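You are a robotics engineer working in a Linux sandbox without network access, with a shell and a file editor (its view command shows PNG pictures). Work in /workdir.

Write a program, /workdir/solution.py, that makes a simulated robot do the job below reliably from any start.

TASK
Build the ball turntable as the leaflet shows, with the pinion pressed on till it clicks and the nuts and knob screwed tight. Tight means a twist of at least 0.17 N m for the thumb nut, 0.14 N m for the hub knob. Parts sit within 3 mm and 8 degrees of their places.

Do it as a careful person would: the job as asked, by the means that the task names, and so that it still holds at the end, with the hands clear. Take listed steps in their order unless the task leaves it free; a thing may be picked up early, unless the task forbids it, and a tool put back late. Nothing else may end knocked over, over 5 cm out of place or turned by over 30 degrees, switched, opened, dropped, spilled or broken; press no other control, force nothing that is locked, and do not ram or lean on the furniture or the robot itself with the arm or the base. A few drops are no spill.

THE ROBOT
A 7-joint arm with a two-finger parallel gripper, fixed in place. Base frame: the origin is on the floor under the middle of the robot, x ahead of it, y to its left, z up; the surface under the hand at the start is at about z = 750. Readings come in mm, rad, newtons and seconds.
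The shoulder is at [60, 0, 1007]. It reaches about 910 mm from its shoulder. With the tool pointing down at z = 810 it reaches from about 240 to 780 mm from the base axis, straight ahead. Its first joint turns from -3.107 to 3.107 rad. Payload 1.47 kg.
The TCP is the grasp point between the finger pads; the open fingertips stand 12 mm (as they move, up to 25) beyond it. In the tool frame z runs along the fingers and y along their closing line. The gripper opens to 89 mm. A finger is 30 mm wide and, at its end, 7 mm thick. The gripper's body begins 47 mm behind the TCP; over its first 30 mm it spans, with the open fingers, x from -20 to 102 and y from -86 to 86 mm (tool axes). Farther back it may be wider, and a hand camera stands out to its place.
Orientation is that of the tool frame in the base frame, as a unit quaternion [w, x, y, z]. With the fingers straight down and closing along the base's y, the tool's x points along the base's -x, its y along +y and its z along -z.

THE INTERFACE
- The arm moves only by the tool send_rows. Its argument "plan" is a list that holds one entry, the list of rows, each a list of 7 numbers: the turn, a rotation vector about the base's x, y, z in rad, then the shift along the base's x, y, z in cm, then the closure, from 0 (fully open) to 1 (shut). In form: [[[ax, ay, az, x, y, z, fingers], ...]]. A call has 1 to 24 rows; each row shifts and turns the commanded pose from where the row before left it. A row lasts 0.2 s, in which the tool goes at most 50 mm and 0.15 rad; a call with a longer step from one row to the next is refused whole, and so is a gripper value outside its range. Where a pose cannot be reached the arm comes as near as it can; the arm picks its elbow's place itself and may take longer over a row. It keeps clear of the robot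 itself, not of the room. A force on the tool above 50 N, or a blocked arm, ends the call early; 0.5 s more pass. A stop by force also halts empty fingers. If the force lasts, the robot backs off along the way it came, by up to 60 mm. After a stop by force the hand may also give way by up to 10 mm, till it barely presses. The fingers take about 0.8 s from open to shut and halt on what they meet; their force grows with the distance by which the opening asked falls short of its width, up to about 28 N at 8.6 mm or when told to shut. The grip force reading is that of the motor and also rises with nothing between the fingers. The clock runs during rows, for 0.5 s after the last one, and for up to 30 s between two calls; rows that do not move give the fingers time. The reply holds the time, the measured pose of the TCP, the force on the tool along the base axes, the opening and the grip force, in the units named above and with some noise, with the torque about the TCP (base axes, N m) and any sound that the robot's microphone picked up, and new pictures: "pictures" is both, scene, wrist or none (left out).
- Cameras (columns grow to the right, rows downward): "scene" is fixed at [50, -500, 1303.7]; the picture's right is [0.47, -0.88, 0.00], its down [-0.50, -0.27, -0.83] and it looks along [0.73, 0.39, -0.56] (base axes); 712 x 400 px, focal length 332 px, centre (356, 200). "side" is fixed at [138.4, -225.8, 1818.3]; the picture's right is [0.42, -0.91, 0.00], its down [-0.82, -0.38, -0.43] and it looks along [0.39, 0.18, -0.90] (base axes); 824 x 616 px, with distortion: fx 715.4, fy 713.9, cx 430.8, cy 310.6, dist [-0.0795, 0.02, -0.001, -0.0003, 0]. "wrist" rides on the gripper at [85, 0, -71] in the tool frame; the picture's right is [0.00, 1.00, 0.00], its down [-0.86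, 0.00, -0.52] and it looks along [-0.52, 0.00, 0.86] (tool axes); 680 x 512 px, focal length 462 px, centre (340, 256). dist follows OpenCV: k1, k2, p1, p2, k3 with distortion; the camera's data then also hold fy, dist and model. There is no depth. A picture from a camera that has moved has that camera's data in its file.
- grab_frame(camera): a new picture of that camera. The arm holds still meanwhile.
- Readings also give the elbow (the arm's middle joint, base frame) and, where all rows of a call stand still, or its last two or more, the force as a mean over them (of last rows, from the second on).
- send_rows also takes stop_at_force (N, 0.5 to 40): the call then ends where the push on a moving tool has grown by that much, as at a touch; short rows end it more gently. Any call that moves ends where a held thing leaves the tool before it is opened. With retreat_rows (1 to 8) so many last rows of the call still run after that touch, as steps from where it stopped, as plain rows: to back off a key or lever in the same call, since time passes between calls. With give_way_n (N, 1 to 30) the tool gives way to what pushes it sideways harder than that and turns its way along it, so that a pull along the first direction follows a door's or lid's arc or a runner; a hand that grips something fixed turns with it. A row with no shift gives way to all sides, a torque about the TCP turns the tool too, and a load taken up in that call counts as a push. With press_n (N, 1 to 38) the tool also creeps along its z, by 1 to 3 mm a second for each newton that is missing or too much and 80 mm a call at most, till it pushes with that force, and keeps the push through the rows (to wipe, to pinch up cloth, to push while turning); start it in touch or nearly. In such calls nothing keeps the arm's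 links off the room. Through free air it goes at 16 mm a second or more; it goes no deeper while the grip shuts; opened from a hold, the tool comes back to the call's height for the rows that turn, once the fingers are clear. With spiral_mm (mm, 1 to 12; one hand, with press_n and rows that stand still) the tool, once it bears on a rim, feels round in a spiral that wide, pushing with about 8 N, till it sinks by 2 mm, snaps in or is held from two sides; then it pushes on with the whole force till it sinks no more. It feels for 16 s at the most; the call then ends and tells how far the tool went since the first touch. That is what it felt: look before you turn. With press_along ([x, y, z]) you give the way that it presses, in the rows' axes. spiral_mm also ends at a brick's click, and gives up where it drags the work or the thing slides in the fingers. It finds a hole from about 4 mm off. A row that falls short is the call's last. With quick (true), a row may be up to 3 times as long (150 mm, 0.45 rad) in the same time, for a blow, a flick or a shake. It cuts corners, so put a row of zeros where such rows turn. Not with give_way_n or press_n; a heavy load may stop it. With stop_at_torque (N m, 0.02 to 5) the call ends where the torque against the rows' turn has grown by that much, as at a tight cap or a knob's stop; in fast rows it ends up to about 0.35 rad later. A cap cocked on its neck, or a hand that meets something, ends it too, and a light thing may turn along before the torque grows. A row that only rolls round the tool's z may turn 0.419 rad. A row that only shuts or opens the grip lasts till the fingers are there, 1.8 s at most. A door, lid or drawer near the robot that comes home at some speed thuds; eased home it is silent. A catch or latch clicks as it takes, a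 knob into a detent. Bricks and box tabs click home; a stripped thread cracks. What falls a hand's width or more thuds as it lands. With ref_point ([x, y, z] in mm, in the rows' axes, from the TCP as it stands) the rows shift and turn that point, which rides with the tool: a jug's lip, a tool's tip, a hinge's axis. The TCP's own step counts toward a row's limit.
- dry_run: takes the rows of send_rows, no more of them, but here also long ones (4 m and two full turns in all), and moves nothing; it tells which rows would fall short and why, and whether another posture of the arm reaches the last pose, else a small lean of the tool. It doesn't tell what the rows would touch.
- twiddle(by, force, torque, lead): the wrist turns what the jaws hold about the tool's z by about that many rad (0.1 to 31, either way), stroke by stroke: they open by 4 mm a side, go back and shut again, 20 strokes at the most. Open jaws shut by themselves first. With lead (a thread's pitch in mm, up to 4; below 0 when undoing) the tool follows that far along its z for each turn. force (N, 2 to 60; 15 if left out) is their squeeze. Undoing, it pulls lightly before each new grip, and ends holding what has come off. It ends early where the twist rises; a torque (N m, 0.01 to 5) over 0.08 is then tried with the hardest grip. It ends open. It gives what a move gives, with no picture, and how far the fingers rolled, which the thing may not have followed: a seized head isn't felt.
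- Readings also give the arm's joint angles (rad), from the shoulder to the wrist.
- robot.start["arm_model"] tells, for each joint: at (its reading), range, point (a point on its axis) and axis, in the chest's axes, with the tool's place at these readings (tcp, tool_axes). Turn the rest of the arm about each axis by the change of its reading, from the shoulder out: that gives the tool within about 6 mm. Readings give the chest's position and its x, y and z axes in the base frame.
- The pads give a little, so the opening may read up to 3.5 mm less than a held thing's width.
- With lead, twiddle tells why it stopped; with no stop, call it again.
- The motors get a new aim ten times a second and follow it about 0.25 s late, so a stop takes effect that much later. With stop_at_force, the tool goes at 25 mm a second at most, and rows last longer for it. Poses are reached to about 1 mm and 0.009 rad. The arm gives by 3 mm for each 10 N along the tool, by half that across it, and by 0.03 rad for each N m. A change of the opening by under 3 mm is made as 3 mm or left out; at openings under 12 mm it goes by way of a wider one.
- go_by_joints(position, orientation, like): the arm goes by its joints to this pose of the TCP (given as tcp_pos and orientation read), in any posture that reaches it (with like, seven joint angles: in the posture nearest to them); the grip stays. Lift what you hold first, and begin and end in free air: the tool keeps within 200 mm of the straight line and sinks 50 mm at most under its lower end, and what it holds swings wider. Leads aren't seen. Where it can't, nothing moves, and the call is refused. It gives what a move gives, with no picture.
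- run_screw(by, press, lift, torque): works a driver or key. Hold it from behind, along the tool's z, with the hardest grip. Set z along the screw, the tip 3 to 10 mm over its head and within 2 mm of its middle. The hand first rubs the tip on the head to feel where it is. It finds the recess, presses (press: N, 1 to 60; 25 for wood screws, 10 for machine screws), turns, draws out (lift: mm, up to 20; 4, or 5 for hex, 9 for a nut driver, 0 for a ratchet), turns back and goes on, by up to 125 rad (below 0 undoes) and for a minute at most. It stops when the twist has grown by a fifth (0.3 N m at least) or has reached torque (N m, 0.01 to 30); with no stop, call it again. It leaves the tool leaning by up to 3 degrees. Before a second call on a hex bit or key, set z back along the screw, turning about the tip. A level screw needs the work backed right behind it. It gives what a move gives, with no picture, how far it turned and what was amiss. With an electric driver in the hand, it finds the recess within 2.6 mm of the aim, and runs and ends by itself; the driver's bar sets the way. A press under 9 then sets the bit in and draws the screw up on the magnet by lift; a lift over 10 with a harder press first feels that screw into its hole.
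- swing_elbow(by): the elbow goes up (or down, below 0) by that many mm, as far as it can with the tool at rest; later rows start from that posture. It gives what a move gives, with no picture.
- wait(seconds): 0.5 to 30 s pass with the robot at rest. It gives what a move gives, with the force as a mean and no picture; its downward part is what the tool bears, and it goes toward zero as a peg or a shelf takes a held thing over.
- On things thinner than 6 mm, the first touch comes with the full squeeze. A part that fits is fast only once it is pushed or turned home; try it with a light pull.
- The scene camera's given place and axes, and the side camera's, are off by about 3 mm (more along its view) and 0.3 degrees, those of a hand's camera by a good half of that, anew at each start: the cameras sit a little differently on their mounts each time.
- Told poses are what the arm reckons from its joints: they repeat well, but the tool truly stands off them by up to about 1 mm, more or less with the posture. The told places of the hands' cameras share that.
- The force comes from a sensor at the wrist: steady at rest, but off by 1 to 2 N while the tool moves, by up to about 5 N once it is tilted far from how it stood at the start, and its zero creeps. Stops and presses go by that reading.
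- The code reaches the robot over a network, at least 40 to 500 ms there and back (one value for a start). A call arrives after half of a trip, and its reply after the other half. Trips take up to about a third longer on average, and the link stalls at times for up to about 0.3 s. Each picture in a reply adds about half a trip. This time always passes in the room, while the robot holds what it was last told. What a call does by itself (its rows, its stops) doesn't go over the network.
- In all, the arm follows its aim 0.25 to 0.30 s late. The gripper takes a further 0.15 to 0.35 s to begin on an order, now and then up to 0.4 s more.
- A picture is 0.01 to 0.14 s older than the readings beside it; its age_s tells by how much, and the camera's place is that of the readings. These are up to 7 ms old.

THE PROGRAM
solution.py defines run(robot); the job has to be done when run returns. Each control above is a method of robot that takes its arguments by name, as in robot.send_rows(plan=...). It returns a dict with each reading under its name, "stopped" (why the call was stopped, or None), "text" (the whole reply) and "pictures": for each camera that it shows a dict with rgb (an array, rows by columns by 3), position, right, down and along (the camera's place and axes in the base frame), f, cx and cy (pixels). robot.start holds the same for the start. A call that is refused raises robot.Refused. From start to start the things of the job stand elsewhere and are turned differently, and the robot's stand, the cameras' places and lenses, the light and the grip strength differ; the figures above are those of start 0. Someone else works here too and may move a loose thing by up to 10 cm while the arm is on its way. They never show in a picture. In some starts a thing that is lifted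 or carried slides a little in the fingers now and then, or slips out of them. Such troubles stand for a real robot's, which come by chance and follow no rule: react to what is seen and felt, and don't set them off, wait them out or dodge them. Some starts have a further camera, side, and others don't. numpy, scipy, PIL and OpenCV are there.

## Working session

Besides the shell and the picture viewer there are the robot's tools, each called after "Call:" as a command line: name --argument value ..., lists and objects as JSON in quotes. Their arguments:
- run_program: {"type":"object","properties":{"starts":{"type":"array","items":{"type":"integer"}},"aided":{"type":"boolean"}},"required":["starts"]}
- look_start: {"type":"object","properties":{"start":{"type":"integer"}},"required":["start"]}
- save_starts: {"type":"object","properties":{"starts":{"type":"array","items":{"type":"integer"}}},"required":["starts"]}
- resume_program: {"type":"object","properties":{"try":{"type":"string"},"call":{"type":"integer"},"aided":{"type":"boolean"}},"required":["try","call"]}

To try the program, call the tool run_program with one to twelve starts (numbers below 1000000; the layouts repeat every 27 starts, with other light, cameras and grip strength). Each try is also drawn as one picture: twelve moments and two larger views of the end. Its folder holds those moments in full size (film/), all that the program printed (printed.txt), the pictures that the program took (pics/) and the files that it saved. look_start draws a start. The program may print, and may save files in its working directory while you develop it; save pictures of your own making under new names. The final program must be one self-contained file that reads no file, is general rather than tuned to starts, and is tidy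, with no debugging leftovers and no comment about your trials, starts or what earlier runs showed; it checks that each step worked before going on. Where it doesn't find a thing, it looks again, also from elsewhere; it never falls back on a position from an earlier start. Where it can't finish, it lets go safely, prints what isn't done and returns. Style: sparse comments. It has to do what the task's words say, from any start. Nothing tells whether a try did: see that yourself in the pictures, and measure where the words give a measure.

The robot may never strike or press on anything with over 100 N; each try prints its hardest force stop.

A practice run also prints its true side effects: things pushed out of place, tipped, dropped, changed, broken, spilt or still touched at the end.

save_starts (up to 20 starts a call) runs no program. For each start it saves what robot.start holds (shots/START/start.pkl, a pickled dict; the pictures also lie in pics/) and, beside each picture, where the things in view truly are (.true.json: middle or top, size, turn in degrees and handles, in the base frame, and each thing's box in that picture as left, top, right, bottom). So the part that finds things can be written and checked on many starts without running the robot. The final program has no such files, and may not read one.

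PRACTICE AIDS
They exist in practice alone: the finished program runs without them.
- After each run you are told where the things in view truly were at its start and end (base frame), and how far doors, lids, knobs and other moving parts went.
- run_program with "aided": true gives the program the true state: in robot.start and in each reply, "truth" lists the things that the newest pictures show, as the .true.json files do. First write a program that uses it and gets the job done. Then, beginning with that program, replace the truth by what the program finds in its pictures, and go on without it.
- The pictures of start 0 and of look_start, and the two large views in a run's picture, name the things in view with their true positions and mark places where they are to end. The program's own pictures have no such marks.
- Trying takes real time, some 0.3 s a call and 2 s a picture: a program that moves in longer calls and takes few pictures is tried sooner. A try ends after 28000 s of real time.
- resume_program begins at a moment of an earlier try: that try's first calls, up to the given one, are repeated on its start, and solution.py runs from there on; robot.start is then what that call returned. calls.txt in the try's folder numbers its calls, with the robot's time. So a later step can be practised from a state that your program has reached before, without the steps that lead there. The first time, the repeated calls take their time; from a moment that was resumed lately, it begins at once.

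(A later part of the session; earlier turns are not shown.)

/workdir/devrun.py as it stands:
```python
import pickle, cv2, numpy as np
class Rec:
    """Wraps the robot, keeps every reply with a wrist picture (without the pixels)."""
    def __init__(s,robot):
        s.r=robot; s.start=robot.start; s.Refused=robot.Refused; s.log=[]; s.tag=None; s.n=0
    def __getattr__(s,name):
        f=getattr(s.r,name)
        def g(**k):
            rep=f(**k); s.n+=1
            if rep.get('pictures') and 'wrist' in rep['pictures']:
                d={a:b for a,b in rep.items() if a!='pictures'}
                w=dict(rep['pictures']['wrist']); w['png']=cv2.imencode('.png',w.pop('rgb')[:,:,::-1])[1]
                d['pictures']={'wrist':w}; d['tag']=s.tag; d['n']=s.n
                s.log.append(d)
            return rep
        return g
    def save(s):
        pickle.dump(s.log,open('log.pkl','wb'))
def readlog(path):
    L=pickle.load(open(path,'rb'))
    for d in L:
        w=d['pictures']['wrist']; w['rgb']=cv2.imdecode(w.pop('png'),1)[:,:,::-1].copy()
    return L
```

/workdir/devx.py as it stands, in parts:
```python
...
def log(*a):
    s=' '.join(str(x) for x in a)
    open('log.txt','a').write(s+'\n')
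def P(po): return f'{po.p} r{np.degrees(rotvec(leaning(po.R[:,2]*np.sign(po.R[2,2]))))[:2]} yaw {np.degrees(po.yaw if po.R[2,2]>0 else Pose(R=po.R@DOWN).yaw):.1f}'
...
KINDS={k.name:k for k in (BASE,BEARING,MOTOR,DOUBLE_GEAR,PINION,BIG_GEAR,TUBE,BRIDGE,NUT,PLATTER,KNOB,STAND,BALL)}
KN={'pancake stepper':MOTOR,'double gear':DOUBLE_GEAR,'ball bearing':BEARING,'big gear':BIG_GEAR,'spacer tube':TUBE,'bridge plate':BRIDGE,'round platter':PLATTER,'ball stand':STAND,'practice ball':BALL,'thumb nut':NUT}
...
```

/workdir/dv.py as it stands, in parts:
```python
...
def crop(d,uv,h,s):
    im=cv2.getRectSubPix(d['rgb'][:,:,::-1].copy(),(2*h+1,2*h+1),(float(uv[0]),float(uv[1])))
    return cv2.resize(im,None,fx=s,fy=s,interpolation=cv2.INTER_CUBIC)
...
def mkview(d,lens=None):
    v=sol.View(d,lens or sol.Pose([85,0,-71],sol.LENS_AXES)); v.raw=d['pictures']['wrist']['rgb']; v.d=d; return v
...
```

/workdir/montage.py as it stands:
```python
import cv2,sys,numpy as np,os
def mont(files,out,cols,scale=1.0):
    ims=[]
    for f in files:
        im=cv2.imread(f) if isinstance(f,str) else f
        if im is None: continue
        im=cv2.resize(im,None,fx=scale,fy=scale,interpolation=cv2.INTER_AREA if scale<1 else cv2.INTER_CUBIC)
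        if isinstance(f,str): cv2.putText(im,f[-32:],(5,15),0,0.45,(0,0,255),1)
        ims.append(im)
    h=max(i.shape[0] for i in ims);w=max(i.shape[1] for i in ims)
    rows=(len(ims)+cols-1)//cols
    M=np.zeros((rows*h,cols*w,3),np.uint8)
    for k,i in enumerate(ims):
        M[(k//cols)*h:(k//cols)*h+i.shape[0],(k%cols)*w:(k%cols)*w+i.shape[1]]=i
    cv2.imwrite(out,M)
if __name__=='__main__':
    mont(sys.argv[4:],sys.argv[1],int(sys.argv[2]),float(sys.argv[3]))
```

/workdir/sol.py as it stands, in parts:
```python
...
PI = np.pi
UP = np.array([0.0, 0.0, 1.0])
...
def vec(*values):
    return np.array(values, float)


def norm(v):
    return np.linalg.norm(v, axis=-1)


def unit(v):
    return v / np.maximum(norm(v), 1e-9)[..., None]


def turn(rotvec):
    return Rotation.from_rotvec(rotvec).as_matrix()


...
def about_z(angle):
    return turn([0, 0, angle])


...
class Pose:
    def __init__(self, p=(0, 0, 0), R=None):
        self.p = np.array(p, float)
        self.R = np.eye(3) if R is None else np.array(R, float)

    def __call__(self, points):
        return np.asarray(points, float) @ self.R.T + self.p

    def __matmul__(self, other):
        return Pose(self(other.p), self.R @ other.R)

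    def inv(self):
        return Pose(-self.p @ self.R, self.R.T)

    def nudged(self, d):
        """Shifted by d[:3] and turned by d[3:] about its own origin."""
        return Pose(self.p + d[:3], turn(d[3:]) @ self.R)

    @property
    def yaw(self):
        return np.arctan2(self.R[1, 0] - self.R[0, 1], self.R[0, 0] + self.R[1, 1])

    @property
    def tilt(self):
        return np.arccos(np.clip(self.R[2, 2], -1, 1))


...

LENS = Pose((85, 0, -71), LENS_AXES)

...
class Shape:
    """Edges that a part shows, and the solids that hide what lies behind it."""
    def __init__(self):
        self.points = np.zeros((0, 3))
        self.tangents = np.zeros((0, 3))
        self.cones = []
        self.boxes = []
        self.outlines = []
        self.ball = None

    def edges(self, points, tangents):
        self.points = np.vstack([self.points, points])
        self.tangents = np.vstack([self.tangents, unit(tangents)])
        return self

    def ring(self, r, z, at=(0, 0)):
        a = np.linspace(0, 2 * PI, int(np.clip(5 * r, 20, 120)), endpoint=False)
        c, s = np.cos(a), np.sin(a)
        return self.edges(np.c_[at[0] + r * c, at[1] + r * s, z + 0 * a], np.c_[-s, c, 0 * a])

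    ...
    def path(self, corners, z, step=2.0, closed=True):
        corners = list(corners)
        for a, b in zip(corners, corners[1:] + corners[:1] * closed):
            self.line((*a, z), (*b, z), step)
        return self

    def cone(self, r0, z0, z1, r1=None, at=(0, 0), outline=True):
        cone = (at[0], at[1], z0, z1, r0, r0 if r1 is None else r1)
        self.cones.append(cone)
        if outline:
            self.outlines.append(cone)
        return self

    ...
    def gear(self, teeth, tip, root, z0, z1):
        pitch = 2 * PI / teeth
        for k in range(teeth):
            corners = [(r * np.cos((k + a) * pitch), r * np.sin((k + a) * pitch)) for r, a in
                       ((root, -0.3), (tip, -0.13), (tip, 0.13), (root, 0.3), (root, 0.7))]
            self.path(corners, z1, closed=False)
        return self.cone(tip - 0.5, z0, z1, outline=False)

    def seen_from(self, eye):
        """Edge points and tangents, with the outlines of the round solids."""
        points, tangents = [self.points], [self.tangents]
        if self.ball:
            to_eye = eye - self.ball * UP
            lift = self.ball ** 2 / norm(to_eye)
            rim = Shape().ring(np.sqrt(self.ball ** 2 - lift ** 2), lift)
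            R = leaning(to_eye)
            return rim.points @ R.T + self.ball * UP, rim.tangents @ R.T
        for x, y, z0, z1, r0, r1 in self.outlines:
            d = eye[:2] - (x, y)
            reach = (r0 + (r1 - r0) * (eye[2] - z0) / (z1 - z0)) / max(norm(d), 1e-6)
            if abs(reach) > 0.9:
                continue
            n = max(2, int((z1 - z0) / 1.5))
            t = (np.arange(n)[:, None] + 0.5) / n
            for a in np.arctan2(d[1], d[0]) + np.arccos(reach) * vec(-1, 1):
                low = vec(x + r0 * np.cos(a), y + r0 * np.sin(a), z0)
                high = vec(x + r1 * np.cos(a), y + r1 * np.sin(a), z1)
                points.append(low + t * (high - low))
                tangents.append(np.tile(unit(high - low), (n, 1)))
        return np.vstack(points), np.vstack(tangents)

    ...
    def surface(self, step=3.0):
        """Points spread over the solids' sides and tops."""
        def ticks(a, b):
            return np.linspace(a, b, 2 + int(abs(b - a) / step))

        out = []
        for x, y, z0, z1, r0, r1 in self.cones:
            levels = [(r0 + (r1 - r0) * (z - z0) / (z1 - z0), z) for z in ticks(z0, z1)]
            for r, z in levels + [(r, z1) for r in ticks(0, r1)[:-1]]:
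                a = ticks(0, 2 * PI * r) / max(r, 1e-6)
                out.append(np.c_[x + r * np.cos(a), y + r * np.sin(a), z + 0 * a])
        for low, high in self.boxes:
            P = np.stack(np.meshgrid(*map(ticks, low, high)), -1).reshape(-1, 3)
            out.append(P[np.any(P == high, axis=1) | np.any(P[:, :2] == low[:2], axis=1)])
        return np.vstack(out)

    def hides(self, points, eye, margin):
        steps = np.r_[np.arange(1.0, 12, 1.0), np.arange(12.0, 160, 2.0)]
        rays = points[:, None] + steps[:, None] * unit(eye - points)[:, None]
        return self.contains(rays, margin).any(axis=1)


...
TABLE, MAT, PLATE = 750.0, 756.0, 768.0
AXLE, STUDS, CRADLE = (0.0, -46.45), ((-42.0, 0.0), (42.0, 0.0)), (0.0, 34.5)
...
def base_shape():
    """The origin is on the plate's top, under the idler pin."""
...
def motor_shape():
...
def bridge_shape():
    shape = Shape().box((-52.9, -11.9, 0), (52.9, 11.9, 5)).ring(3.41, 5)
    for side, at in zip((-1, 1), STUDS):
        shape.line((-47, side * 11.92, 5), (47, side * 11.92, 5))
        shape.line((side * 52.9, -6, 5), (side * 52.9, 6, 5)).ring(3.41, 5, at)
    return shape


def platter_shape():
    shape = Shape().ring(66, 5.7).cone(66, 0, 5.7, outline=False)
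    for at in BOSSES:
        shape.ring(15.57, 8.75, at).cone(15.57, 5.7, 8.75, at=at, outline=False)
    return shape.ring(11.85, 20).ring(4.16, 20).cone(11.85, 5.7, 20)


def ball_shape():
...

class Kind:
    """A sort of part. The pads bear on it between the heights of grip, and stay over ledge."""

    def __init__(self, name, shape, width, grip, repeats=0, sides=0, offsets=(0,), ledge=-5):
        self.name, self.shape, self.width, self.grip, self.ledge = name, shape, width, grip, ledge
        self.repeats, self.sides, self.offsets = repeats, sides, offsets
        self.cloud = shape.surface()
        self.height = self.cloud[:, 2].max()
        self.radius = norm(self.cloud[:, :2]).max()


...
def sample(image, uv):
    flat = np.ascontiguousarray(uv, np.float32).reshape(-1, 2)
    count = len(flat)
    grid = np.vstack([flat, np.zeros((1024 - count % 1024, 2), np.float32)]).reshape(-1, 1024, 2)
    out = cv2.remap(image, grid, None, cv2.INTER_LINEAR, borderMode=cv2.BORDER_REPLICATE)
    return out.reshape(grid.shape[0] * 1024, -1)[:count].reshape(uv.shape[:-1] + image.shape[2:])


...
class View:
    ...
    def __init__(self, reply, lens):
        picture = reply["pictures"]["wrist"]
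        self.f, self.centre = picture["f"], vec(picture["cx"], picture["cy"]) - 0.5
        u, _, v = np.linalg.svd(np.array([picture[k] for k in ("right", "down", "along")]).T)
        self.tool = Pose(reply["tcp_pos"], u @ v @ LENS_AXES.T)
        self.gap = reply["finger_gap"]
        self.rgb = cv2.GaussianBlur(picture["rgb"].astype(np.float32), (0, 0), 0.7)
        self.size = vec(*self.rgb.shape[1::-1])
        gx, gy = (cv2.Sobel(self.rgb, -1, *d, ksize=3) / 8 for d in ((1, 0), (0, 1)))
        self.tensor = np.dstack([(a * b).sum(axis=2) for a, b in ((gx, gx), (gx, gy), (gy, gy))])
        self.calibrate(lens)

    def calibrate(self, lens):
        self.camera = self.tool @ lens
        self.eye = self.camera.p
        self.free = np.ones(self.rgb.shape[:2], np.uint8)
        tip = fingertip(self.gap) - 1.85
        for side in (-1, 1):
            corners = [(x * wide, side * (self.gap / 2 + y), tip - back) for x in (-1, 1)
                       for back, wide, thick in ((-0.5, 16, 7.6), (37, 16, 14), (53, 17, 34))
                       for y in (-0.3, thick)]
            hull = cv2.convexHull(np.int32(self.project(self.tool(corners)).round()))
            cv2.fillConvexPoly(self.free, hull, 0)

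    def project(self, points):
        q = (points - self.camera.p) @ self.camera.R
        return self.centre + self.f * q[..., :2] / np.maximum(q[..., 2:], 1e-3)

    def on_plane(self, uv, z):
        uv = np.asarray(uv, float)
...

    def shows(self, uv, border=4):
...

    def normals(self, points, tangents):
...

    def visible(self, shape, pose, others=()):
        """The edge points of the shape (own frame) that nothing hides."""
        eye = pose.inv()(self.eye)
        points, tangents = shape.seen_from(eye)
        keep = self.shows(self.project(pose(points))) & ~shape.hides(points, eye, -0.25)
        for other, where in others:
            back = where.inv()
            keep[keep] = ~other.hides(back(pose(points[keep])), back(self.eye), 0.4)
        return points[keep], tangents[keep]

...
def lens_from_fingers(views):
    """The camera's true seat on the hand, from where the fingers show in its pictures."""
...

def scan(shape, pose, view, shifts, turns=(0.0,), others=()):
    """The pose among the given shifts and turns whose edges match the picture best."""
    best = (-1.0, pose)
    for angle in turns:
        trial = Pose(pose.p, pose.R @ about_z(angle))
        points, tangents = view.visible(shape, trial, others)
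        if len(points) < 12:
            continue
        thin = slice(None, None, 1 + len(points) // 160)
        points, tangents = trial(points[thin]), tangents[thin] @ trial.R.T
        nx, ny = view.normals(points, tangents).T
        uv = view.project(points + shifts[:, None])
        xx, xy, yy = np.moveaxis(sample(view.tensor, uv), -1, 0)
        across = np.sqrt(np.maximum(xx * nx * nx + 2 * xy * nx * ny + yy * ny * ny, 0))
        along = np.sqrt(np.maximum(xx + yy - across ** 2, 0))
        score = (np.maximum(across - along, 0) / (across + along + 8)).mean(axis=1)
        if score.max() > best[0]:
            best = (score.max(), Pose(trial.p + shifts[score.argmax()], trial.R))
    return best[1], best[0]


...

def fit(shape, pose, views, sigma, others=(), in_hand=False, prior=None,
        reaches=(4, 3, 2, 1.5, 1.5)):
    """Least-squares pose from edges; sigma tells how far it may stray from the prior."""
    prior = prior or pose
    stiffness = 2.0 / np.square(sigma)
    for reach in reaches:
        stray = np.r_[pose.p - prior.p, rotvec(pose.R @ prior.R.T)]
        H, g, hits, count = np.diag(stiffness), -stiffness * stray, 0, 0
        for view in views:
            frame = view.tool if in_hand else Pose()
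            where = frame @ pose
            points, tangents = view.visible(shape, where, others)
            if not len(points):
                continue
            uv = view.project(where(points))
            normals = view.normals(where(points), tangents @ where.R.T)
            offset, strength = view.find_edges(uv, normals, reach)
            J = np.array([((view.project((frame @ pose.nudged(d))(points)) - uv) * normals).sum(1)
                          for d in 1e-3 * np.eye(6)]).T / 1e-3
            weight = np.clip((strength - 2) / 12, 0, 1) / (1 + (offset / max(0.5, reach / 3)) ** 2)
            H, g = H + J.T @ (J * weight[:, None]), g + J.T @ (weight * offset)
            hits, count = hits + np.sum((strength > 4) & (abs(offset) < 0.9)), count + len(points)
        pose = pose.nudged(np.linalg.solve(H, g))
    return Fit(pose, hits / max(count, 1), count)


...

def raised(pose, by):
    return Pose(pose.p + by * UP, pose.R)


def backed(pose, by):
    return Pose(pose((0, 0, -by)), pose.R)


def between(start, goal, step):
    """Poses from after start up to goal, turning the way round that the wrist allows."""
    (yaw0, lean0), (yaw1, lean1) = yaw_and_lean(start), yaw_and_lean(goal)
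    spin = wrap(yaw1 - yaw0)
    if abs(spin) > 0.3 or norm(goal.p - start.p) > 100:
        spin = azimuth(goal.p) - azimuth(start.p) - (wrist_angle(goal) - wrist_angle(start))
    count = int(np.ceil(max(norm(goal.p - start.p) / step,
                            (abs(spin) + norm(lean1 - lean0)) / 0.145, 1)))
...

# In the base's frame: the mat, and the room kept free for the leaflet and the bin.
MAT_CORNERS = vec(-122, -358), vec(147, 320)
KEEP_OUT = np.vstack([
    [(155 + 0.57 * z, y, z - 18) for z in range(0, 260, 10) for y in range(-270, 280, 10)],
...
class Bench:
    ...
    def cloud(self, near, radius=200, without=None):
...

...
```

View /workdir/pics/m.jpg

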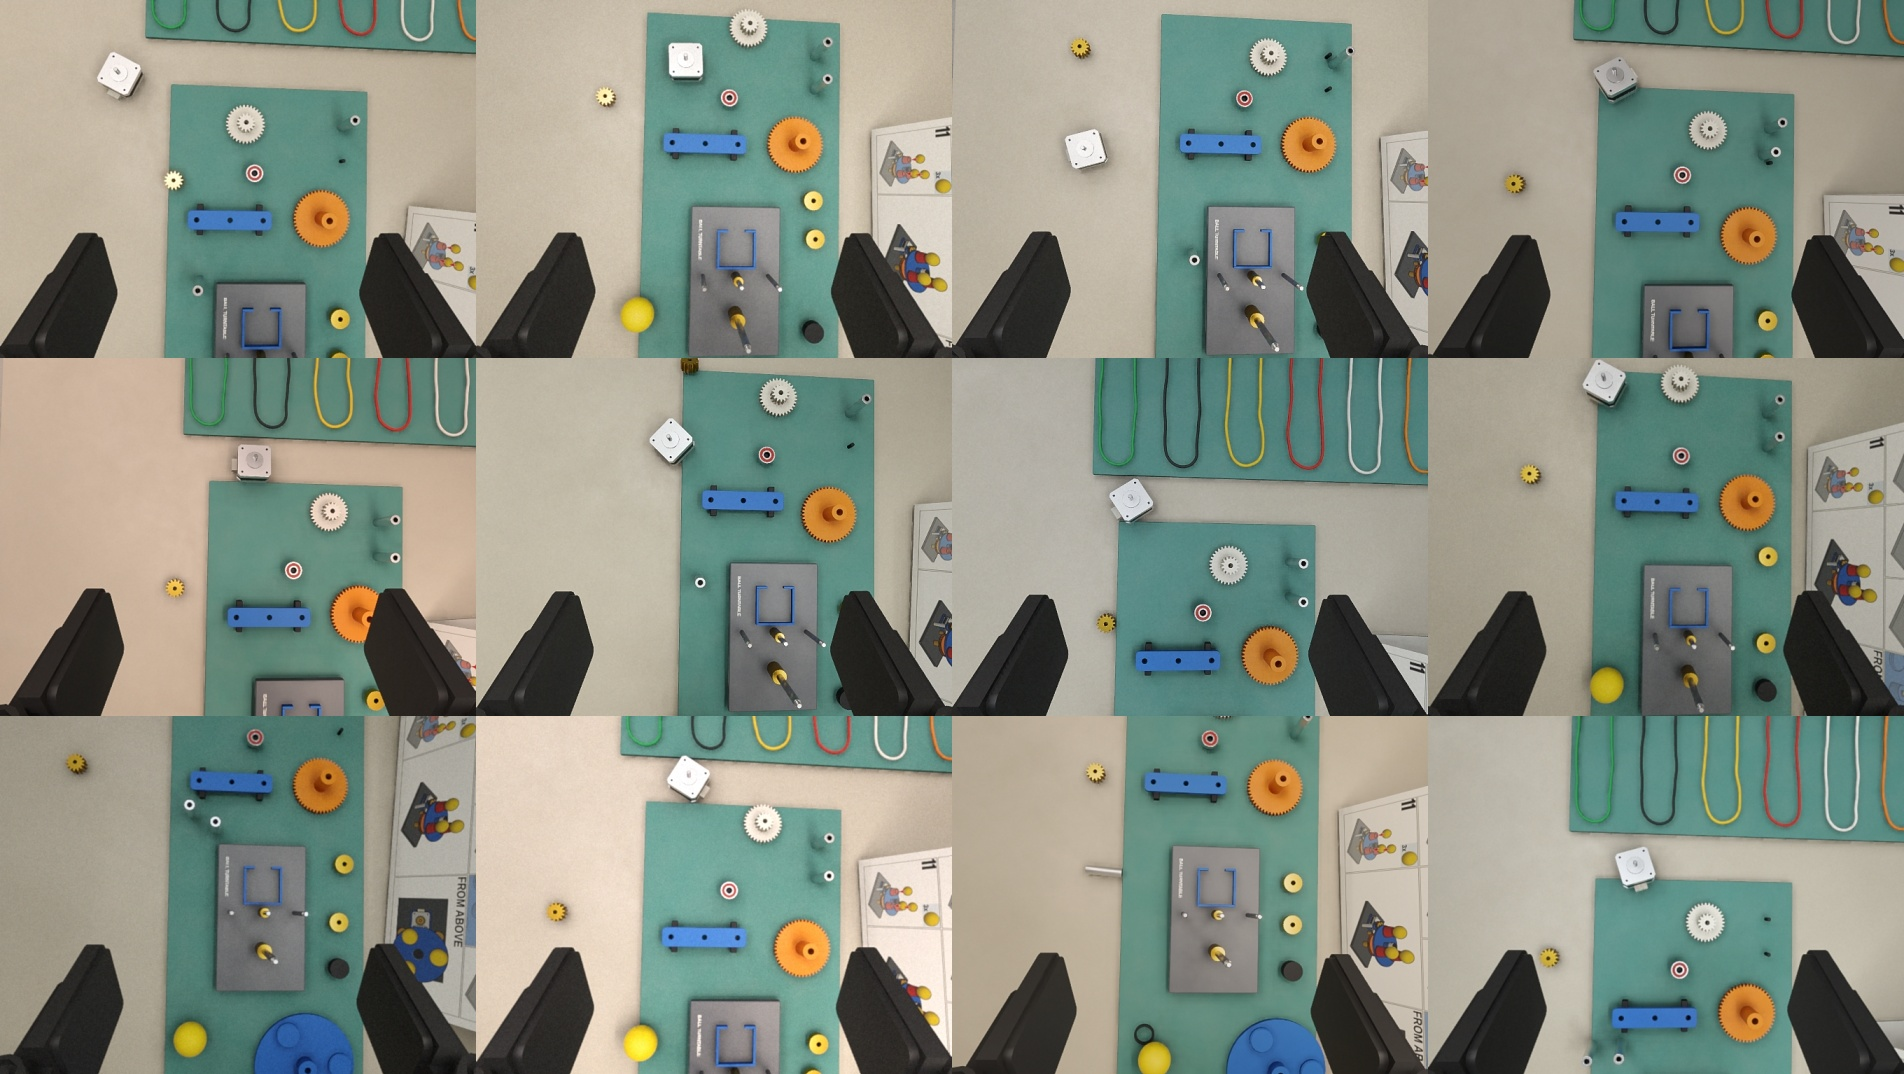

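```bash
cd /workdir && python3 - <<'E'
import sys; sys.path.insert(0,'/workdir')
from devrun import readlog
for s in (0,27,54):
    L=readlog(f'/workdir/runs/013_start{s}/log.pkl')
    print(s,[(d['n'],t['yaw']) for d in L for t in d['truth'] if t['name']=='round platter' and t['centre'][2]>800])
    print([k for k in L[-1].keys()])
E
grep -n twiddle runs/013_start*/log.txt | cut -c1-60; python3 montage.py pics/m.jpg 1 2 start0/pics/000_side.png
```

```text
0 [(140, -1.0), (146, 4.0), (147, 4.0), (148, 4.0), (151, 4.0), (152, 4.0), (156, 4.0), (158, 4.0), (160, 4.0), (162, 4.0), (163, 4.0), (164, 4.0), (167, 4.0), (168, 4.0), (174, 4.0), (175, 4.0), (176, 4.0), (179, 4.0), (180, 4.0), (185, 5.0), (186, 5.0), (187, 5.0), (190, 5.0), (191, 5.0), (197, 5.0), (199, 5.0), (200, 5.0), (203, 5.0), (206, 5.0), (207, 5.0), (210, 5.0), (213, 5.0), (214, 5.0), (217, 5.0)]
['stopped', 'text', 'time', 'tcp_pos', 'orientation', 'ft_force', 'mean force', 'moment', 'finger_gap', 'grasp_force', 'joint angles', 'elbow', "joints allow a turn about the tool's z of", 'chest position', 'chest axes', 'truth', 'pictures', 'tag', 'n']
27 [(149, -2.0), (156, -3.0), (157, -3.0), (158, -3.0), (161, -3.0), (162, -3.0), (166, -3.0), (168, -3.0), (170, -3.0), (172, -3.0), (173, -3.0), (174, -3.0), (177, -3.0), (178, -3.0), (182, -4.0), (183, -4.0), (184, -4.0), (187, -4.0), (188, -4.0), (192, -4.0), (193, -4.0), (194, -4.0), (197, -4.0), (198, -4.0), (205, -3.0), (207, -3.0), (208, -3.0), (211, -3.0), (214, -3.0), (215, -3.0), (218, -3.0), (221, -3.0), (222, -3.0), (225, -3.0)]
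['stopped', 'text', 'time', 'tcp_pos', 'orientation', 'ft_force', 'mean force', 'moment', 'finger_gap', 'grasp_force', 'joint angles', 'elbow', "joints allow a turn about the tool's z of", 'chest position', 'chest axes', 'truth', 'pictures', 'tag', 'n']
54 [(151, -11.0), (157, -11.0), (158, -11.0), (159, -11.0), (162, -11.0), (163, -11.0), (167, -11.0), (169, -11.0), (171, -11.0), (173, -11.0), (174, -11.0), (175, -11.0), (178, -11.0), (179, -11.0)]
['stopped', 'text', 'time', 'tcp_pos', 'orientation', 'ft_force', 'moment', 'finger_gap', 'grasp_force', 'joint angles', 'elbow', "joints allow a turn about the tool's z of", 'chest position', 'chest axes', 'heard', 'stopped in row 8', 'truth', 'pictures', 'tag', 'n']
runs/013_start0/log.txt:229:  #112 twiddle  {'by': 31, 'lead
runs/013_start0/log.txt:232:  #114 twiddle  {'by': 31, 'lead
runs/013_start0/log.txt:262:  #129 twiddle  {'by': 31, 'lead
runs/013_start0/log.txt:265:  #131 twiddle  {'by': 31, 'lead
runs/013_start0/log.txt:319:  #157 twiddle  {'by': 31, 'lead
runs/013_start0/log.txt:322:  #159 twiddle  {'by': 31, 'lead
runs/013_start27/log.txt:240:  #123 twiddle  {'by': 31, 'lea
runs/013_start27/log.txt:243:  #125 twiddle  {'by': 31, 'lea
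runs/013_start27/log.txt:271:  #138 twiddle  {'by': 31, 'lea
runs/013_start27/log.txt:274:  #140 twiddle  {'by': 31, 'lea
runs/013_start27/log.txt:329:  #167 twiddle  {'by': 31, 'lea
runs/013_start27/log.txt:332:  #169 twiddle  {'by': 31, 'lea
runs/013_start54/log.txt:240:  #123 twiddle  {'by': 31, 'lea
runs/013_start54/log.txt:243:  #125 twiddle  {'by': 31, 'lea
runs/013_start54/log.txt:273:  #140 twiddle  {'by': 31, 'lea
runs/013_start54/log.txt:276:  #142 twiddle  {'by': 31, 'lea
runs/013_start54/log.txt:330:  #168 twiddle  {'by': 31, 'lea
runs/013_start54/log.txt:333:  #170 twiddle  {'by': 31, 'lea
```

View /workdir/pics/m.jpg

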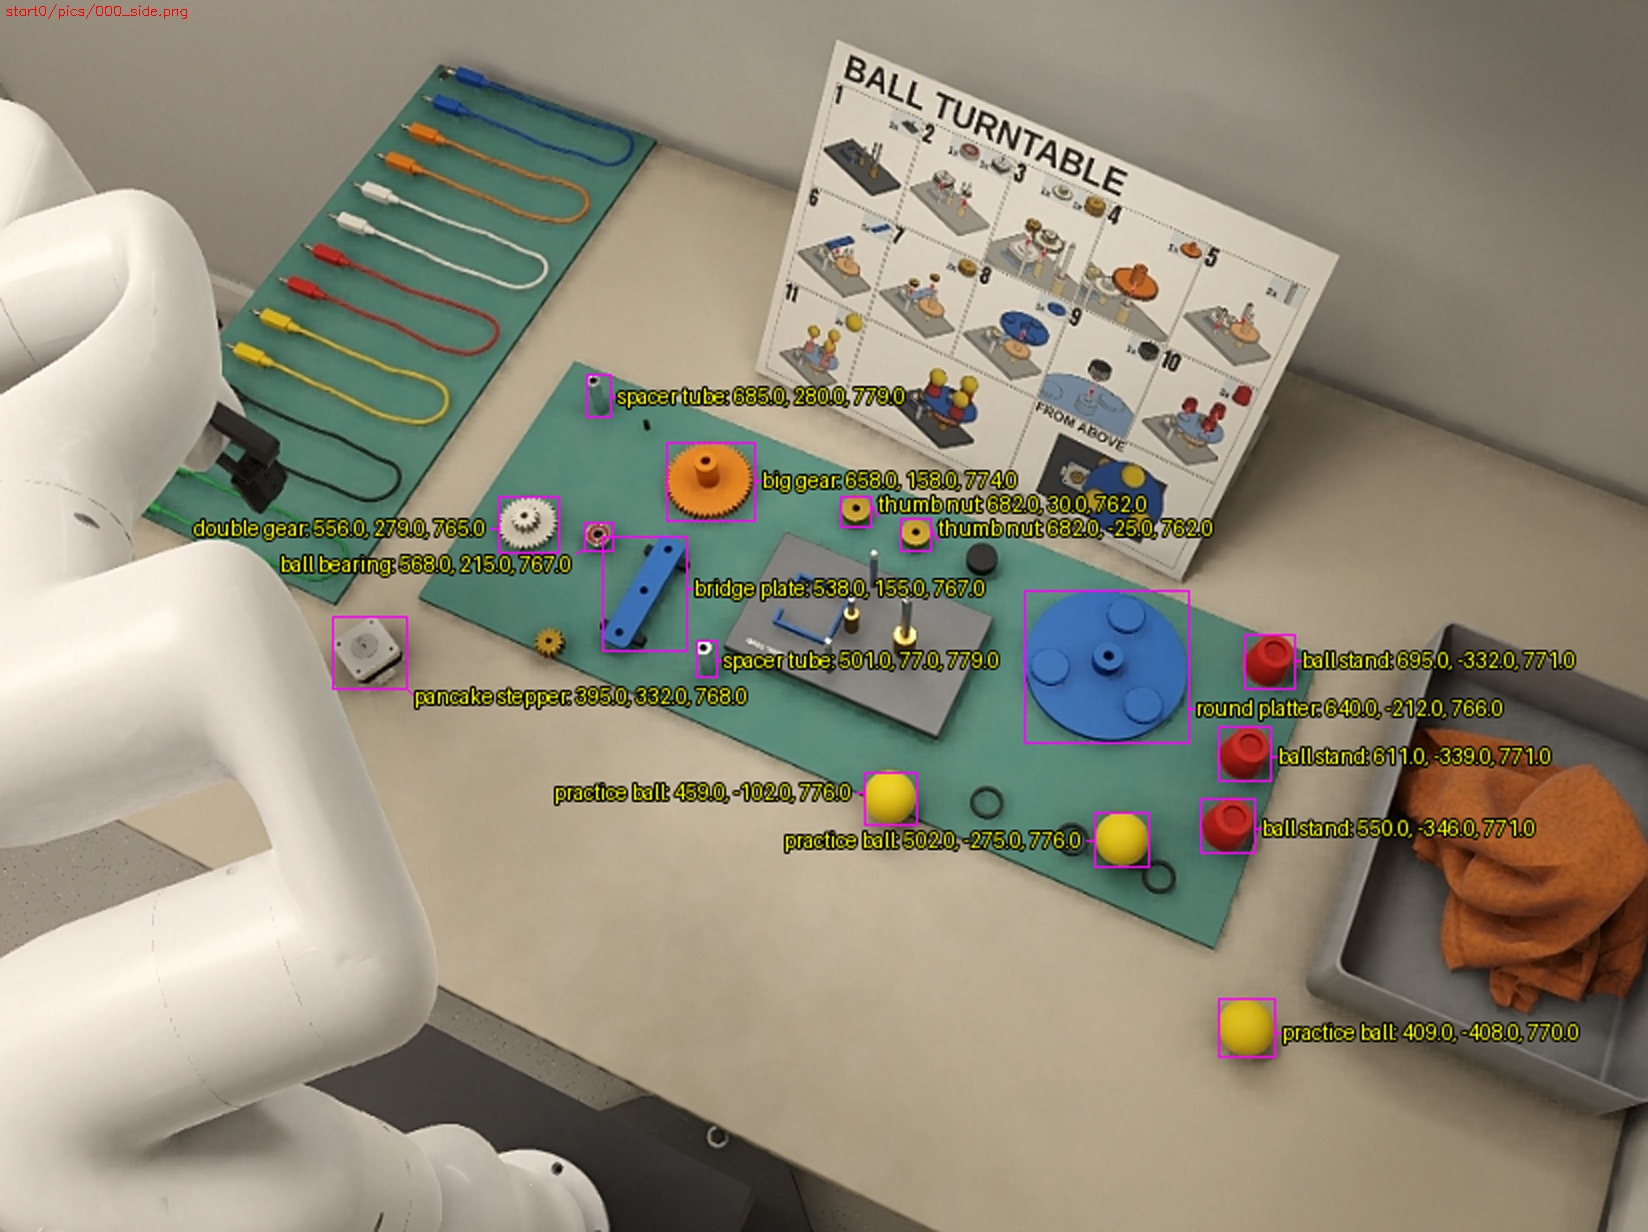

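```bash
cd /workdir && cp -r src src_old && cp sol.py sol_old.py && python3 - <<'E'
import re
def sub(path,a,b,cnt=1):
    s=open(path).read(); assert a in s,(path,a); open(path,'w').write(s.replace(a,b,cnt))
sub('src/a_head.py','''    @property
    def yaw(self):''','''    def turned(self, R, about):
        """Turned by R, in the outer axes, about a point given in its own."""
        return Pose(self(about) - R @ self.R @ about, R @ self.R)

    @property
    def yaw(self):''')
sub('src/a_head.py','''LENS = Pose(''','''def raised(pose, by):
    return Pose(pose.p + by * UP, pose.R)


def backed(pose, by):
    return Pose(pose((0, 0, -by)), pose.R)


def grid(radius, step):
    ticks = np.arange(-(radius // step), radius // step + 1) * step
    cells = np.stack(np.meshgrid(ticks, ticks, 0), -1).reshape(-1, 3)
    return cells[norm(cells) <= radius + 1e-6]


LENS = Pose(''')
sub('src/f_arm.py','''def raised(pose, by):
    return Pose(pose.p + by * UP, pose.R)


def backed(pose, by):
    return Pose(pose((0, 0, -by)), pose.R)


''','')
sub('src/b_shape.py','''        self.ball = None
''','''        self.ball = None
        self.under = None
''')
sub('src/b_shape.py','''    def seen_from(self, eye):
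        """Edge points and tangents, with the outlines of the round solids."""
        points, tangents = [self.points], [self.tangents]
''','''    def below(self, *rings):
        """Rings (radius, height) that count only when the part is seen from its side or below."""
        self.under = Shape()
        for r, z in rings:
            self.under.ring(r, z)
        return self

    def seen_from(self, eye):
        """Edge points and tangents, with the outlines of the round solids."""
        shown = [self, self.under] if self.under and unit(eye)[2] < 0.4 else [self]
        points, tangents = [s.points for s in shown], [s.tangents for s in shown]
''')
sub('src/b_shape.py','''        """Points spread over the solids' sides and tops."""''','''        """Points spread over the solids' faces."""''')
sub('src/b_shape.py','''            for r, z in levels + [(r, z1) for r in ticks(0, r1)[:-1]]:''','''            ends = [(r, z) for rim, z in ((r0, z0), (r1, z1)) for r in ticks(0, rim)[:-1]]
            for r, z in levels + ends:''')
sub('src/b_shape.py','''np.any(P[:, :2] == low[:2], axis=1)])''','''np.any(P == low, axis=1)])''')

s=open('src/c_parts.py').read()
s=s[:s.index('class Kind:')]+'''# Colours as the least and the most of hue (degrees, from -60), saturation and value.
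BLUE = (198, 0.42, 0.15), (230, 1, 1)
ORANGE = (15, 0.6, 0.2), (36, 1, 1)
RED = (-14, 0.5, 0.12), (14, 1, 1)
YELLOW = (38, 0.5, 0.25), (62, 1, 1)
BRASS = (28, 0.27, 0.08), (72, 1, 1)
BLACK = (-60, 0, 0), (300, 0.4, 0.36)
PALE = (-60, 0, 0.3), (300, 0.3, 1)


class Kind:
    """A sort of part.

    The pads bear on it, width apart, between the heights of grip and stay over ledge. Its edges
    repeat so often in a turn; it can be gripped from so many sides (0: any). Tipped over, it
    comes to rest at one of the tilts; if it flips, either end may be up.
    """

    def __init__(self, name, shape, colour, width=0, grip=None, ledge=-5, repeats=0, sides=0,
                 offsets=(0,), tilts=(), flips=False):
        self.name, self.shape, self.colour = name, shape, colour
        self.width, self.grip, self.ledge, self.offsets = width, grip, ledge, offsets
        self.repeats, self.sides, self.tilts, self.flips = repeats, sides, (0, *tilts), flips
        self.cloud = shape.surface()
        self.height = self.cloud[:, 2].max()
        self.radius = norm(self.cloud[:, :2]).max()
        self.middle = UP * self.height / 2

    def resting(self, tilt):
        """Its pose on a floor at z = 0."""
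        pose = Pose(R=turn((0, tilt, 0)))
        return Pose(-pose(self.middle) * (1, 1, 0) - UP * pose(self.cloud)[:, 2].min(), pose.R)


BASE = Kind("base", base_shape(), BLUE, repeats=1)
BEARING = Kind("bearing", Shape().ring(10.9, 7).ring(9.35, 7).ring(5.87, 7).ring(4.14, 7)
               .cone(10.9, 0, 7), PALE, 21.8, (-2, 7), flips=True)
MOTOR = Kind("motor", motor_shape(), PALE, 41.9, (9.5, 22.9), 9, repeats=4, sides=4)
DOUBLE_GEAR = Kind("double gear", Shape().gear(32, 25.4, 22.4, 0, 6).gear(14, 11.9, 9, 6, 18)
                   .ring(3.13, 18), PALE, 20, (7.5, 18), 7.2, repeats=32)
PINION = Kind("pinion", Shape().gear(14, 11.85, 8.97, 0, 14).ring(2.55, 14), BRASS, 20, (3, 14),
              repeats=14, flips=True)
BIG_GEAR = Kind("big gear", Shape().gear(48, 37.4, 34.5, 0, 8).ring(9.9, 37).ring(4.14, 37)
                .cone(9.9, 8, 37), ORANGE, 19.8, (19, 37), 10, repeats=48)
TUBE = Kind("spacer tube", Shape().ring(5.9, 46).ring(3.23, 46).cone(5.9, 0, 46)
            .below((5.9, 0), (3.23, 0)), PALE, 11.8, (33, 46), tilts=[PI / 2], flips=True)
BRIDGE = Kind("bridge", bridge_shape(), BLUE, 23.8, (-1, 5), repeats=2, sides=2,
              offsets=(-26, 26), flips=True)
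NUT = Kind("thumb nut", Shape().ring(12.23, 13).ring(3.13, 13).cone(12.23, 4, 13)
           .cone(7, 0, 4, outline=False), BRASS, 24.5, (3, 13))
PLATTER = Kind("platter", platter_shape(), BLUE, 23.7, (11, 20), 10.5, repeats=3)
KNOB = Kind("knob", Shape().ring(12.9, 16).cone(12.9, 4, 16).cone(7, 0, 4, outline=False),
            BLACK, 25.8, (4, 16))
STAND = Kind("ball stand", Shape().ring(14.6, 30).ring(8.92, 30).ring(18.5, 0)
             .cone(18.5, 0, 30, 14.6), RED, 33, (14, 30))
BALL = Kind("ball", ball_shape(), YELLOW, 40, (10, 20))


class Thing:
    def __init__(self, kind, pose, merit=0.0):
        self.kind, self.pose, self.merit = kind, pose, merit
        self.placed = False

    @property
    def middle(self):
        return self.pose(self.kind.middle)
'''
open('src/c_parts.py','w').write(s)

sub('src/d_view.py','''        self.tensor = np.dstack([(a * b).sum(axis=2) for a, b in ((gx, gx), (gx, gy), (gy, gy))])
        self.calibrate(lens)
''','''        field = np.dstack([(gx * gx - gy * gy).sum(axis=2), (2 * gx * gy).sum(axis=2)])
        self.field = field / (norm(field) + 8 * np.sqrt(norm(field)) + 1e-6)[..., None]
        self.hsv = cv2.cvtColor(self.rgb / 255, cv2.COLOR_RGB2HSV)
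        self.hsv[..., 0] = (self.hsv[..., 0] + 60) % 360 - 60
        self.calibrate(lens)
''')
sub('src/d_view.py','''            hull = cv2.convexHull(np.int32(self.project(self.tool(corners)).round()))
            cv2.fillConvexPoly(self.free, hull, 0)
''','''            self.blank(self.free, self.tool(corners))

    def blank(self, mask, corners):
        uv = np.clip(self.project(corners), -20000, 20000)
        cv2.fillConvexPoly(mask, cv2.convexHull(np.int32(uv.round())), 0)

    def directions(self, blur):
        """Each pixel's edge direction, as cosine and sine of twice its angle."""
        field = self.field * cv2.erode(self.free, np.ones((3, 3), np.uint8), borderValue=0)[..., None]
        return cv2.GaussianBlur(field, (0, 0), blur) if blur else field

    def coloured(self, colour):
        return cv2.inRange(self.hsv, vec(*colour[0]), vec(*colour[1])) // 255

    def spots(self, colour, radius, ignored):
        """The pixels where a patch of about this colour and radius stands out."""
        size = radius * self.f / (self.eye[2] - MAT)
        mask = self.coloured(colour) * self.free
        for corners in ignored:
            self.blank(mask, corners)
        if colour in (PALE, BRASS):
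            rgb = np.uint8(self.rgb)
            ground = cv2.medianBlur(rgb, 2 * int(np.clip(2.5 * size, 20, 100)) + 1)
            mask *= norm(self.rgb - ground) > 22
        density = cv2.GaussianBlur(np.float32(mask), (0, 0), 0.55 * size)
        peaks = (density > 0.1) & (density == cv2.dilate(density, np.ones((9, 9), np.uint8)))
        return cv2.connectedComponentsWithStats(np.uint8(peaks))[3][1:]
''')
s=open('src/e_fit.py').read()
a=s.index('def scan('); b=s.index('def fit(')
s=s[:a]+'''def scan(shape, poses, views, shifts=np.zeros((1, 3)), others=(), blur=0):
    """Of these poses, each moved by each shift, the one whose edges match best, and its merit."""
    fields = [view.directions(blur) for view in views]
    best = (poses[0], -1.0)
    for pose in poses:
        total, count = np.zeros(len(shifts)), 12
        for view, field in zip(views, fields):
            points, tangents = view.visible(shape, pose, others, 160)
            if len(points):
                nx, ny = view.normals(pose(points), tangents @ pose.R.T).T
                seen = sample(field, view.project(pose(points) + shifts[:, None]))
                total += seen[..., 0] @ (nx * nx - ny * ny) + seen[..., 1] @ (2 * nx * ny)
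                count += len(points)
        if total.max() / count > best[1]:
            best = (Pose(pose.p + shifts[total.argmax()], pose.R), total.max() / count)
    return best


'''+s[b:]
open('src/e_fit.py','w').write(s)
sub('src/d_view.py','''    def visible(self, shape, pose, others=()):''','''    def visible(self, shape, pose, others=(), most=1000):''')
sub('src/d_view.py','''        keep = self.shows(self.project(pose(points))) & ~shape.hides(points, eye, -0.25)
''','''        points, tangents = (a[::1 + len(a) // most] for a in (points, tangents))
        keep = self.shows(self.project(pose(points))) & ~shape.hides(points, eye, -0.25)
''')
E
cat build.sh
cat > src/g_find.py <<'E'


# ------------------------------------------------------------ finding the parts

# In the base's frame: the mat, and the corners of the leaflet and the bin.
MAT_CORNERS = vec(-122, -358), vec(147, 320)
LEAFLET = [(x, y, z - 18) for y in (-270, 280) for x, z in ((155, 0), (300, 255), (330, 0))]
BIN = list(itertools.product((-135, 185), (-640, -428), (-18, 64)))


def hiders(things, kind, pose):
    return [(t.kind.shape, t.pose) for t in things
            if norm(t.pose.p - pose.p) < t.kind.radius + kind.radius + 80]


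def showing(views, point):
    return [view for view in views if view.shows(view.project(point[None]))[0]]


def colour_share(kind, pose, views, others):
    shares = [0.0]
    for view in views:
        points, _ = view.visible(kind.shape, pose, others, 160)
        if len(points):
            near = cv2.dilate(view.coloured(kind.colour), np.ones((5, 5), np.uint8))
            shares.append(sample(near, view.project(pose(points))).mean())
    return max(shares)


def turnings(kind, pose, step, about):
    """The pose at all those turns about the vertical that show other edges."""
    repeats, reach = kind.repeats, kind.radius
    if pose.tilt > 0.6 and pose.tilt < PI - 0.3:
        repeats, reach = 1 + kind.flips, max(kind.radius, kind.height / 2)
    count = int(np.ceil(2 * PI * reach / repeats / step / 1.5)) if repeats else 1
    return [pose.turned(about_z(2 * PI * k / count / max(repeats, 1)), about)
            for k in range(count)]


def refine(kind, pose, views, others):
    """The thing as it fits best near this pose: lying level, unless it is plainly tilted."""
    found = []
    for sigma, handicap in (((3, 3, 2, 0.004, 0.004, 0.1), 0), ((4, 4, 3, 0.1, 0.1, 0.1), 0.015)):
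        pose = fit(kind.shape, pose, views, sigma, others, reaches=(6, 5, 4, 3, 2, 1.5, 1.5)).pose
        found.append(Thing(kind, pose, scan(kind.shape, [pose], views, others=others)[1] - handicap))
    best = max(found, key=lambda thing: thing.merit)
    best.merit *= min(1.0, colour_share(kind, best.pose, views, others) / 0.7)
    return best


def candidates(kind, views, floor, known=(), ignored=()):
    """Things of this kind that the views may show, the likeliest first."""
    found = []
    radius = 28 if kind is BASE else kind.radius
    step = np.clip(kind.radius / 14, 1, 3)
    for view, tilt in itertools.product(views, kind.tilts):
        rest = kind.resting(tilt)
        mark = kind.shape.seen_from(rest.inv()(1e4 * UP))[0].mean(axis=0)
        mark = vec(*CRADLE, 7) if kind is BASE else mark
        for uv in view.spots(kind.colour, radius, ignored):
            z = rest(mark)[2]
            spot = view.on_plane(uv, z + floor(view.on_plane(uv, MAT + z)))
            if any(t.merit > 0.3 and norm(t.pose(mark) - spot) < 0.4 * radius + 8 for t in found):
                continue
            pose = Pose(spot - rest.R @ mark, rest.R)
            others = hiders(known, kind, pose)
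            shifts = grid(0.35 * radius + 5 + 8 * (tilt > 0), step)
            pose, merit = scan(kind.shape, turnings(kind, pose, step, mark), [view], shifts,
                               others, 0.6 * step)
            if merit > 0.08:
                ray = (view.eye - spot) / (view.eye - spot)[2]
                seen = showing(views, spot)
                if len(seen) > 1:
                    pose, _ = scan(kind.shape, [pose], seen, np.arange(-8, 14, 1.5)[:, None] * ray,
                                   others, 1)
                found.append(refine(kind, pose, seen, others))
    return sorted(found, key=lambda thing: -thing.merit)
E
python3 - <<'E'
s=open('/workdir/src/h_plan.py').read()
s=s.replace('''# In the base's frame: the mat, and the room kept free for the leaflet and the bin.
MAT_CORNERS = vec(-122, -358), vec(147, 320)
''','')
open('/workdir/src/h_plan.py','w').write(s)
E
sh build.sh; cat > det_dev.py <<'E'
import sys,time; sys.path.insert(0,'/workdir')
from devx import *
from devrun import readlog
for s in map(int,sys.argv[1:]):
    l=readlog(f'runs/007_start{s}/log.pkl')
    vs=[dv.mkview(d) for d in l[:5]]; lens=lens_from_fingers(vs)
    for v in vs: v.calibrate(lens)
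    T=l[0]['truth']; t0=time.time()
    C=candidates(BASE,vs,lambda p:PLATE)
    b=[t for t in T if t['name']=='bridge plate'][0]['centre']; B=vec(b[0]+42,b[1]-169,768)
    print('==',s,'base',C[0].pose.p-B,f'{np.degrees(C[0].pose.yaw):.1f}',[round(float(c.merit),2) for c in C[:4]],f'{time.time()-t0:.0f}s')
    base=C[0]
    def floor(p):
        xy=base.pose.inv()(p)[:2]; return MAT if np.all((xy>MAT_CORNERS[0])&(xy<MAT_CORNERS[1])) else TABLE
    for k in list(KINDS.values())[1:]:
        t0=time.time(); C=candidates(k,vs,floor,[base],[base.pose(LEAFLET),base.pose(BIN)])
        out=[]
        for c in C[:6]:
            near=min(T,key=lambda t:norm(vec(*t['centre'])-c.middle)); d=c.middle-near['centre']
            ok=KN[near['name']] is k and norm(d)<7
            out.append(f"{c.merit:.2f}"+(f"*{norm(d[:2]):.0f},{d[2]:.0f},t{np.degrees(c.pose.tilt):.0f}/{near['tilt']}" if ok else f"({near['name'][-6:] if norm(d)<25 else base.pose.inv()(c.middle)[:2].round().astype(int)}{'L' if c.pose.tilt>1 else ''})"))
        print(f'{k.name:11s} {time.time()-t0:.0f}s n{len(C)}',' '.join(out))
E
python3 det_dev.py 8 21
```

```text
cat /workdir/src/*.py > /workdir/sol.py
== 8 base [  51.37 -206.96   18.8 ] -81.1 [0.08, 0.05, 0.05, 0.05] 8s
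bearing     8s n144 0.82*1,-1,t0/0 0.82*1,-1,t0/0 0.51([ -74 -130]) 0.51([ 38 146]) 0.48([  -2 -139]) 0.48([  70 -151])
motor       4s n27 0.55*5,-4,t7/9 0.25(earing) 0.17([-590  245]) 0.16(e ball) 0.13([-129    4]) 0.13([-129    4])
double gear 2s n22 0.13([-35 216]) 0.13([-584  242]) 0.11([-136  156]) 0.11([ 32 123]) 0.10([-177  160]) 0.10([-125  102])
pinion      1s n19 0.59([-417 -148]) 0.25(mb nut) 0.25(mb nut) 0.24(mb nut) 0.24(mb nut) 0.11([-169  -22])
big gear    0s n1 0.00([-603  382])
spacer tube 116s n696 0.53([-212  -18]) 0.46([-21 211]L) 0.46([-21 211]L) 0.45([-245    4]L) 0.45([ 83 144]L) 0.45([-248  -31]L)
bridge      1s n3 0.77*0,0,t0/0 0.11([ 15 187]) -0.01([-15 209])
thumb nut   2s n46 0.82*1,1,t0/0 0.82*1,1,t0/0 0.45([-249  258]) 0.41([ 37 207]) 0.39([ 39 150]) 0.36([ -3 155])
platter     1s n4 0.45*2,-3,t1/0 0.06([-412  -29]) 0.06([-412  -29]) 0.02([-35 197])
knob        3s n55 0.71([  -2 -141]) 0.71([  -2 -141]) 0.71([  -2 -141]) 0.67([-126   71]) 0.63([ -71 -130]) 0.63([ -71 -130])
ball stand  1s n12 0.70*1,-0,t0/0 0.70*1,-1,t0/0 0.61*1,-1,t11/12 0.09([-609  170]) 0.09(earing) 0.08( stand)
ball        2s n22 0.81*0,-0,t0/0 0.80*1,-0,t0/12 0.66*3,3,t0/0 0.40([-634   93]) 0.10([ 25 145]) 0.10([  7 148])
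== 21 base [-1.35  2.12 -0.23] 0.0 [0.21, 0.21, 0.17, 0.12] 9s
bearing     5s n76 0.85*2,0,t0/0 0.32([51 78]) 0.32([-46  78]) 0.32([ 49 -90]) 0.28([-10 -94]) 0.27([-51 -94])
motor       4s n19 0.62*2,1,t9/10 0.15(e ball) 0.13([-114  344]) 0.12([ 34 -78]) 0.12([ 34 -78]) 0.12([199 417])
double gear 2s n20 0.55*2,1,t0/0 0.10([-130 -117]) 0.10([-11   7]) 0.10([-189 -205]) 0.09([212 409]) 0.09([-187 -345])
pinion      1s n9 0.19(mb nut) 0.19(mb nut) 0.17([-114  351]) 0.11([ 52 168]) 0.10([ 56 135]) 0.04([ 94 136])
big gear    0s n0 
spacer tube 89s n522 0.67*1,1,t6/0 0.61([0 0]) 0.50*2,-1,t0/0 0.46([283 506]L) 0.46([-34 -94]L) 0.46([20 35]L)
bridge      1s n3 0.78*2,0,t0/0 0.17(latter) 0.11([  82 -250])
thumb nut   1s n26 0.74*2,1,t0/0 0.74*2,0,t0/0 0.48([-114  348]) 0.29(e ball) 0.27(e ball) 0.27(e ball)
platter     1s n4 0.55*2,-2,t1/0 0.06([  63 -276]) 0.05([-45 142]) 0.04([-45 195])
knob        4s n64 0.75([ -88 -228]) 0.75([ -88 -228]) 0.67([ -87 -300]) 0.67([ -87 -300]) 0.67([ -87 -300]) 0.60([ -88 -156])
ball stand  0s n7 0.69*2,-1,t0/0 0.68*2,-1,t0/0 0.59*1,-2,t13/16 0.07([119 423]) 0.07(earing) 0.00([ 96 609])
ball        1s n10 0.77*2,-0,t0/0 0.72*2,-2,t0/0 0.71*2,-2,t0/154 0.42([ 42 436]) 0.07(mb nut) 0.06(mb nut)
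```

```bash
cd /workdir && cat > /tmp/a.py <<'E'
import sys; sys.path.insert(0,'/workdir')
from devx import *
from devrun import readlog
ims=[]
for s,rel in ((21,(-114,351,-5)),(8,(-145,54,-12)),(21,(-12,228,3)),(20,(-12,228,3)),(3,(-12,228,3))):
    l=readlog(f'runs/007_start{s}/log.pkl'); T=l[0]['truth']
    b=[t for t in T if t['name']=='bridge plate'][0]['centre']; p=vec(b[0]+42,b[1]-169,768)+rel
    row=[]
    for d in l:
        v=dv.mkview(d); uv=v.project(p)
        if v.shows(uv[None])[0]:
            h=int(32*462/norm(v.eye-p)); row.append((norm(v.eye-p),cv2.resize(dv.crop(d['pictures']['wrist'],uv,h,1),(220,220),interpolation=cv2.INTER_CUBIC)))
    row=[r[1] for r in row[:3]+sorted(row[3:],key=lambda r:r[0])[:4]]
    ims+=(row+[np.zeros((220,220,3),np.uint8)]*7)[:7]
dv.mont(ims,'pics/m.jpg',7)
E
python3 /tmp/a.py
```

```text
(no output)
```

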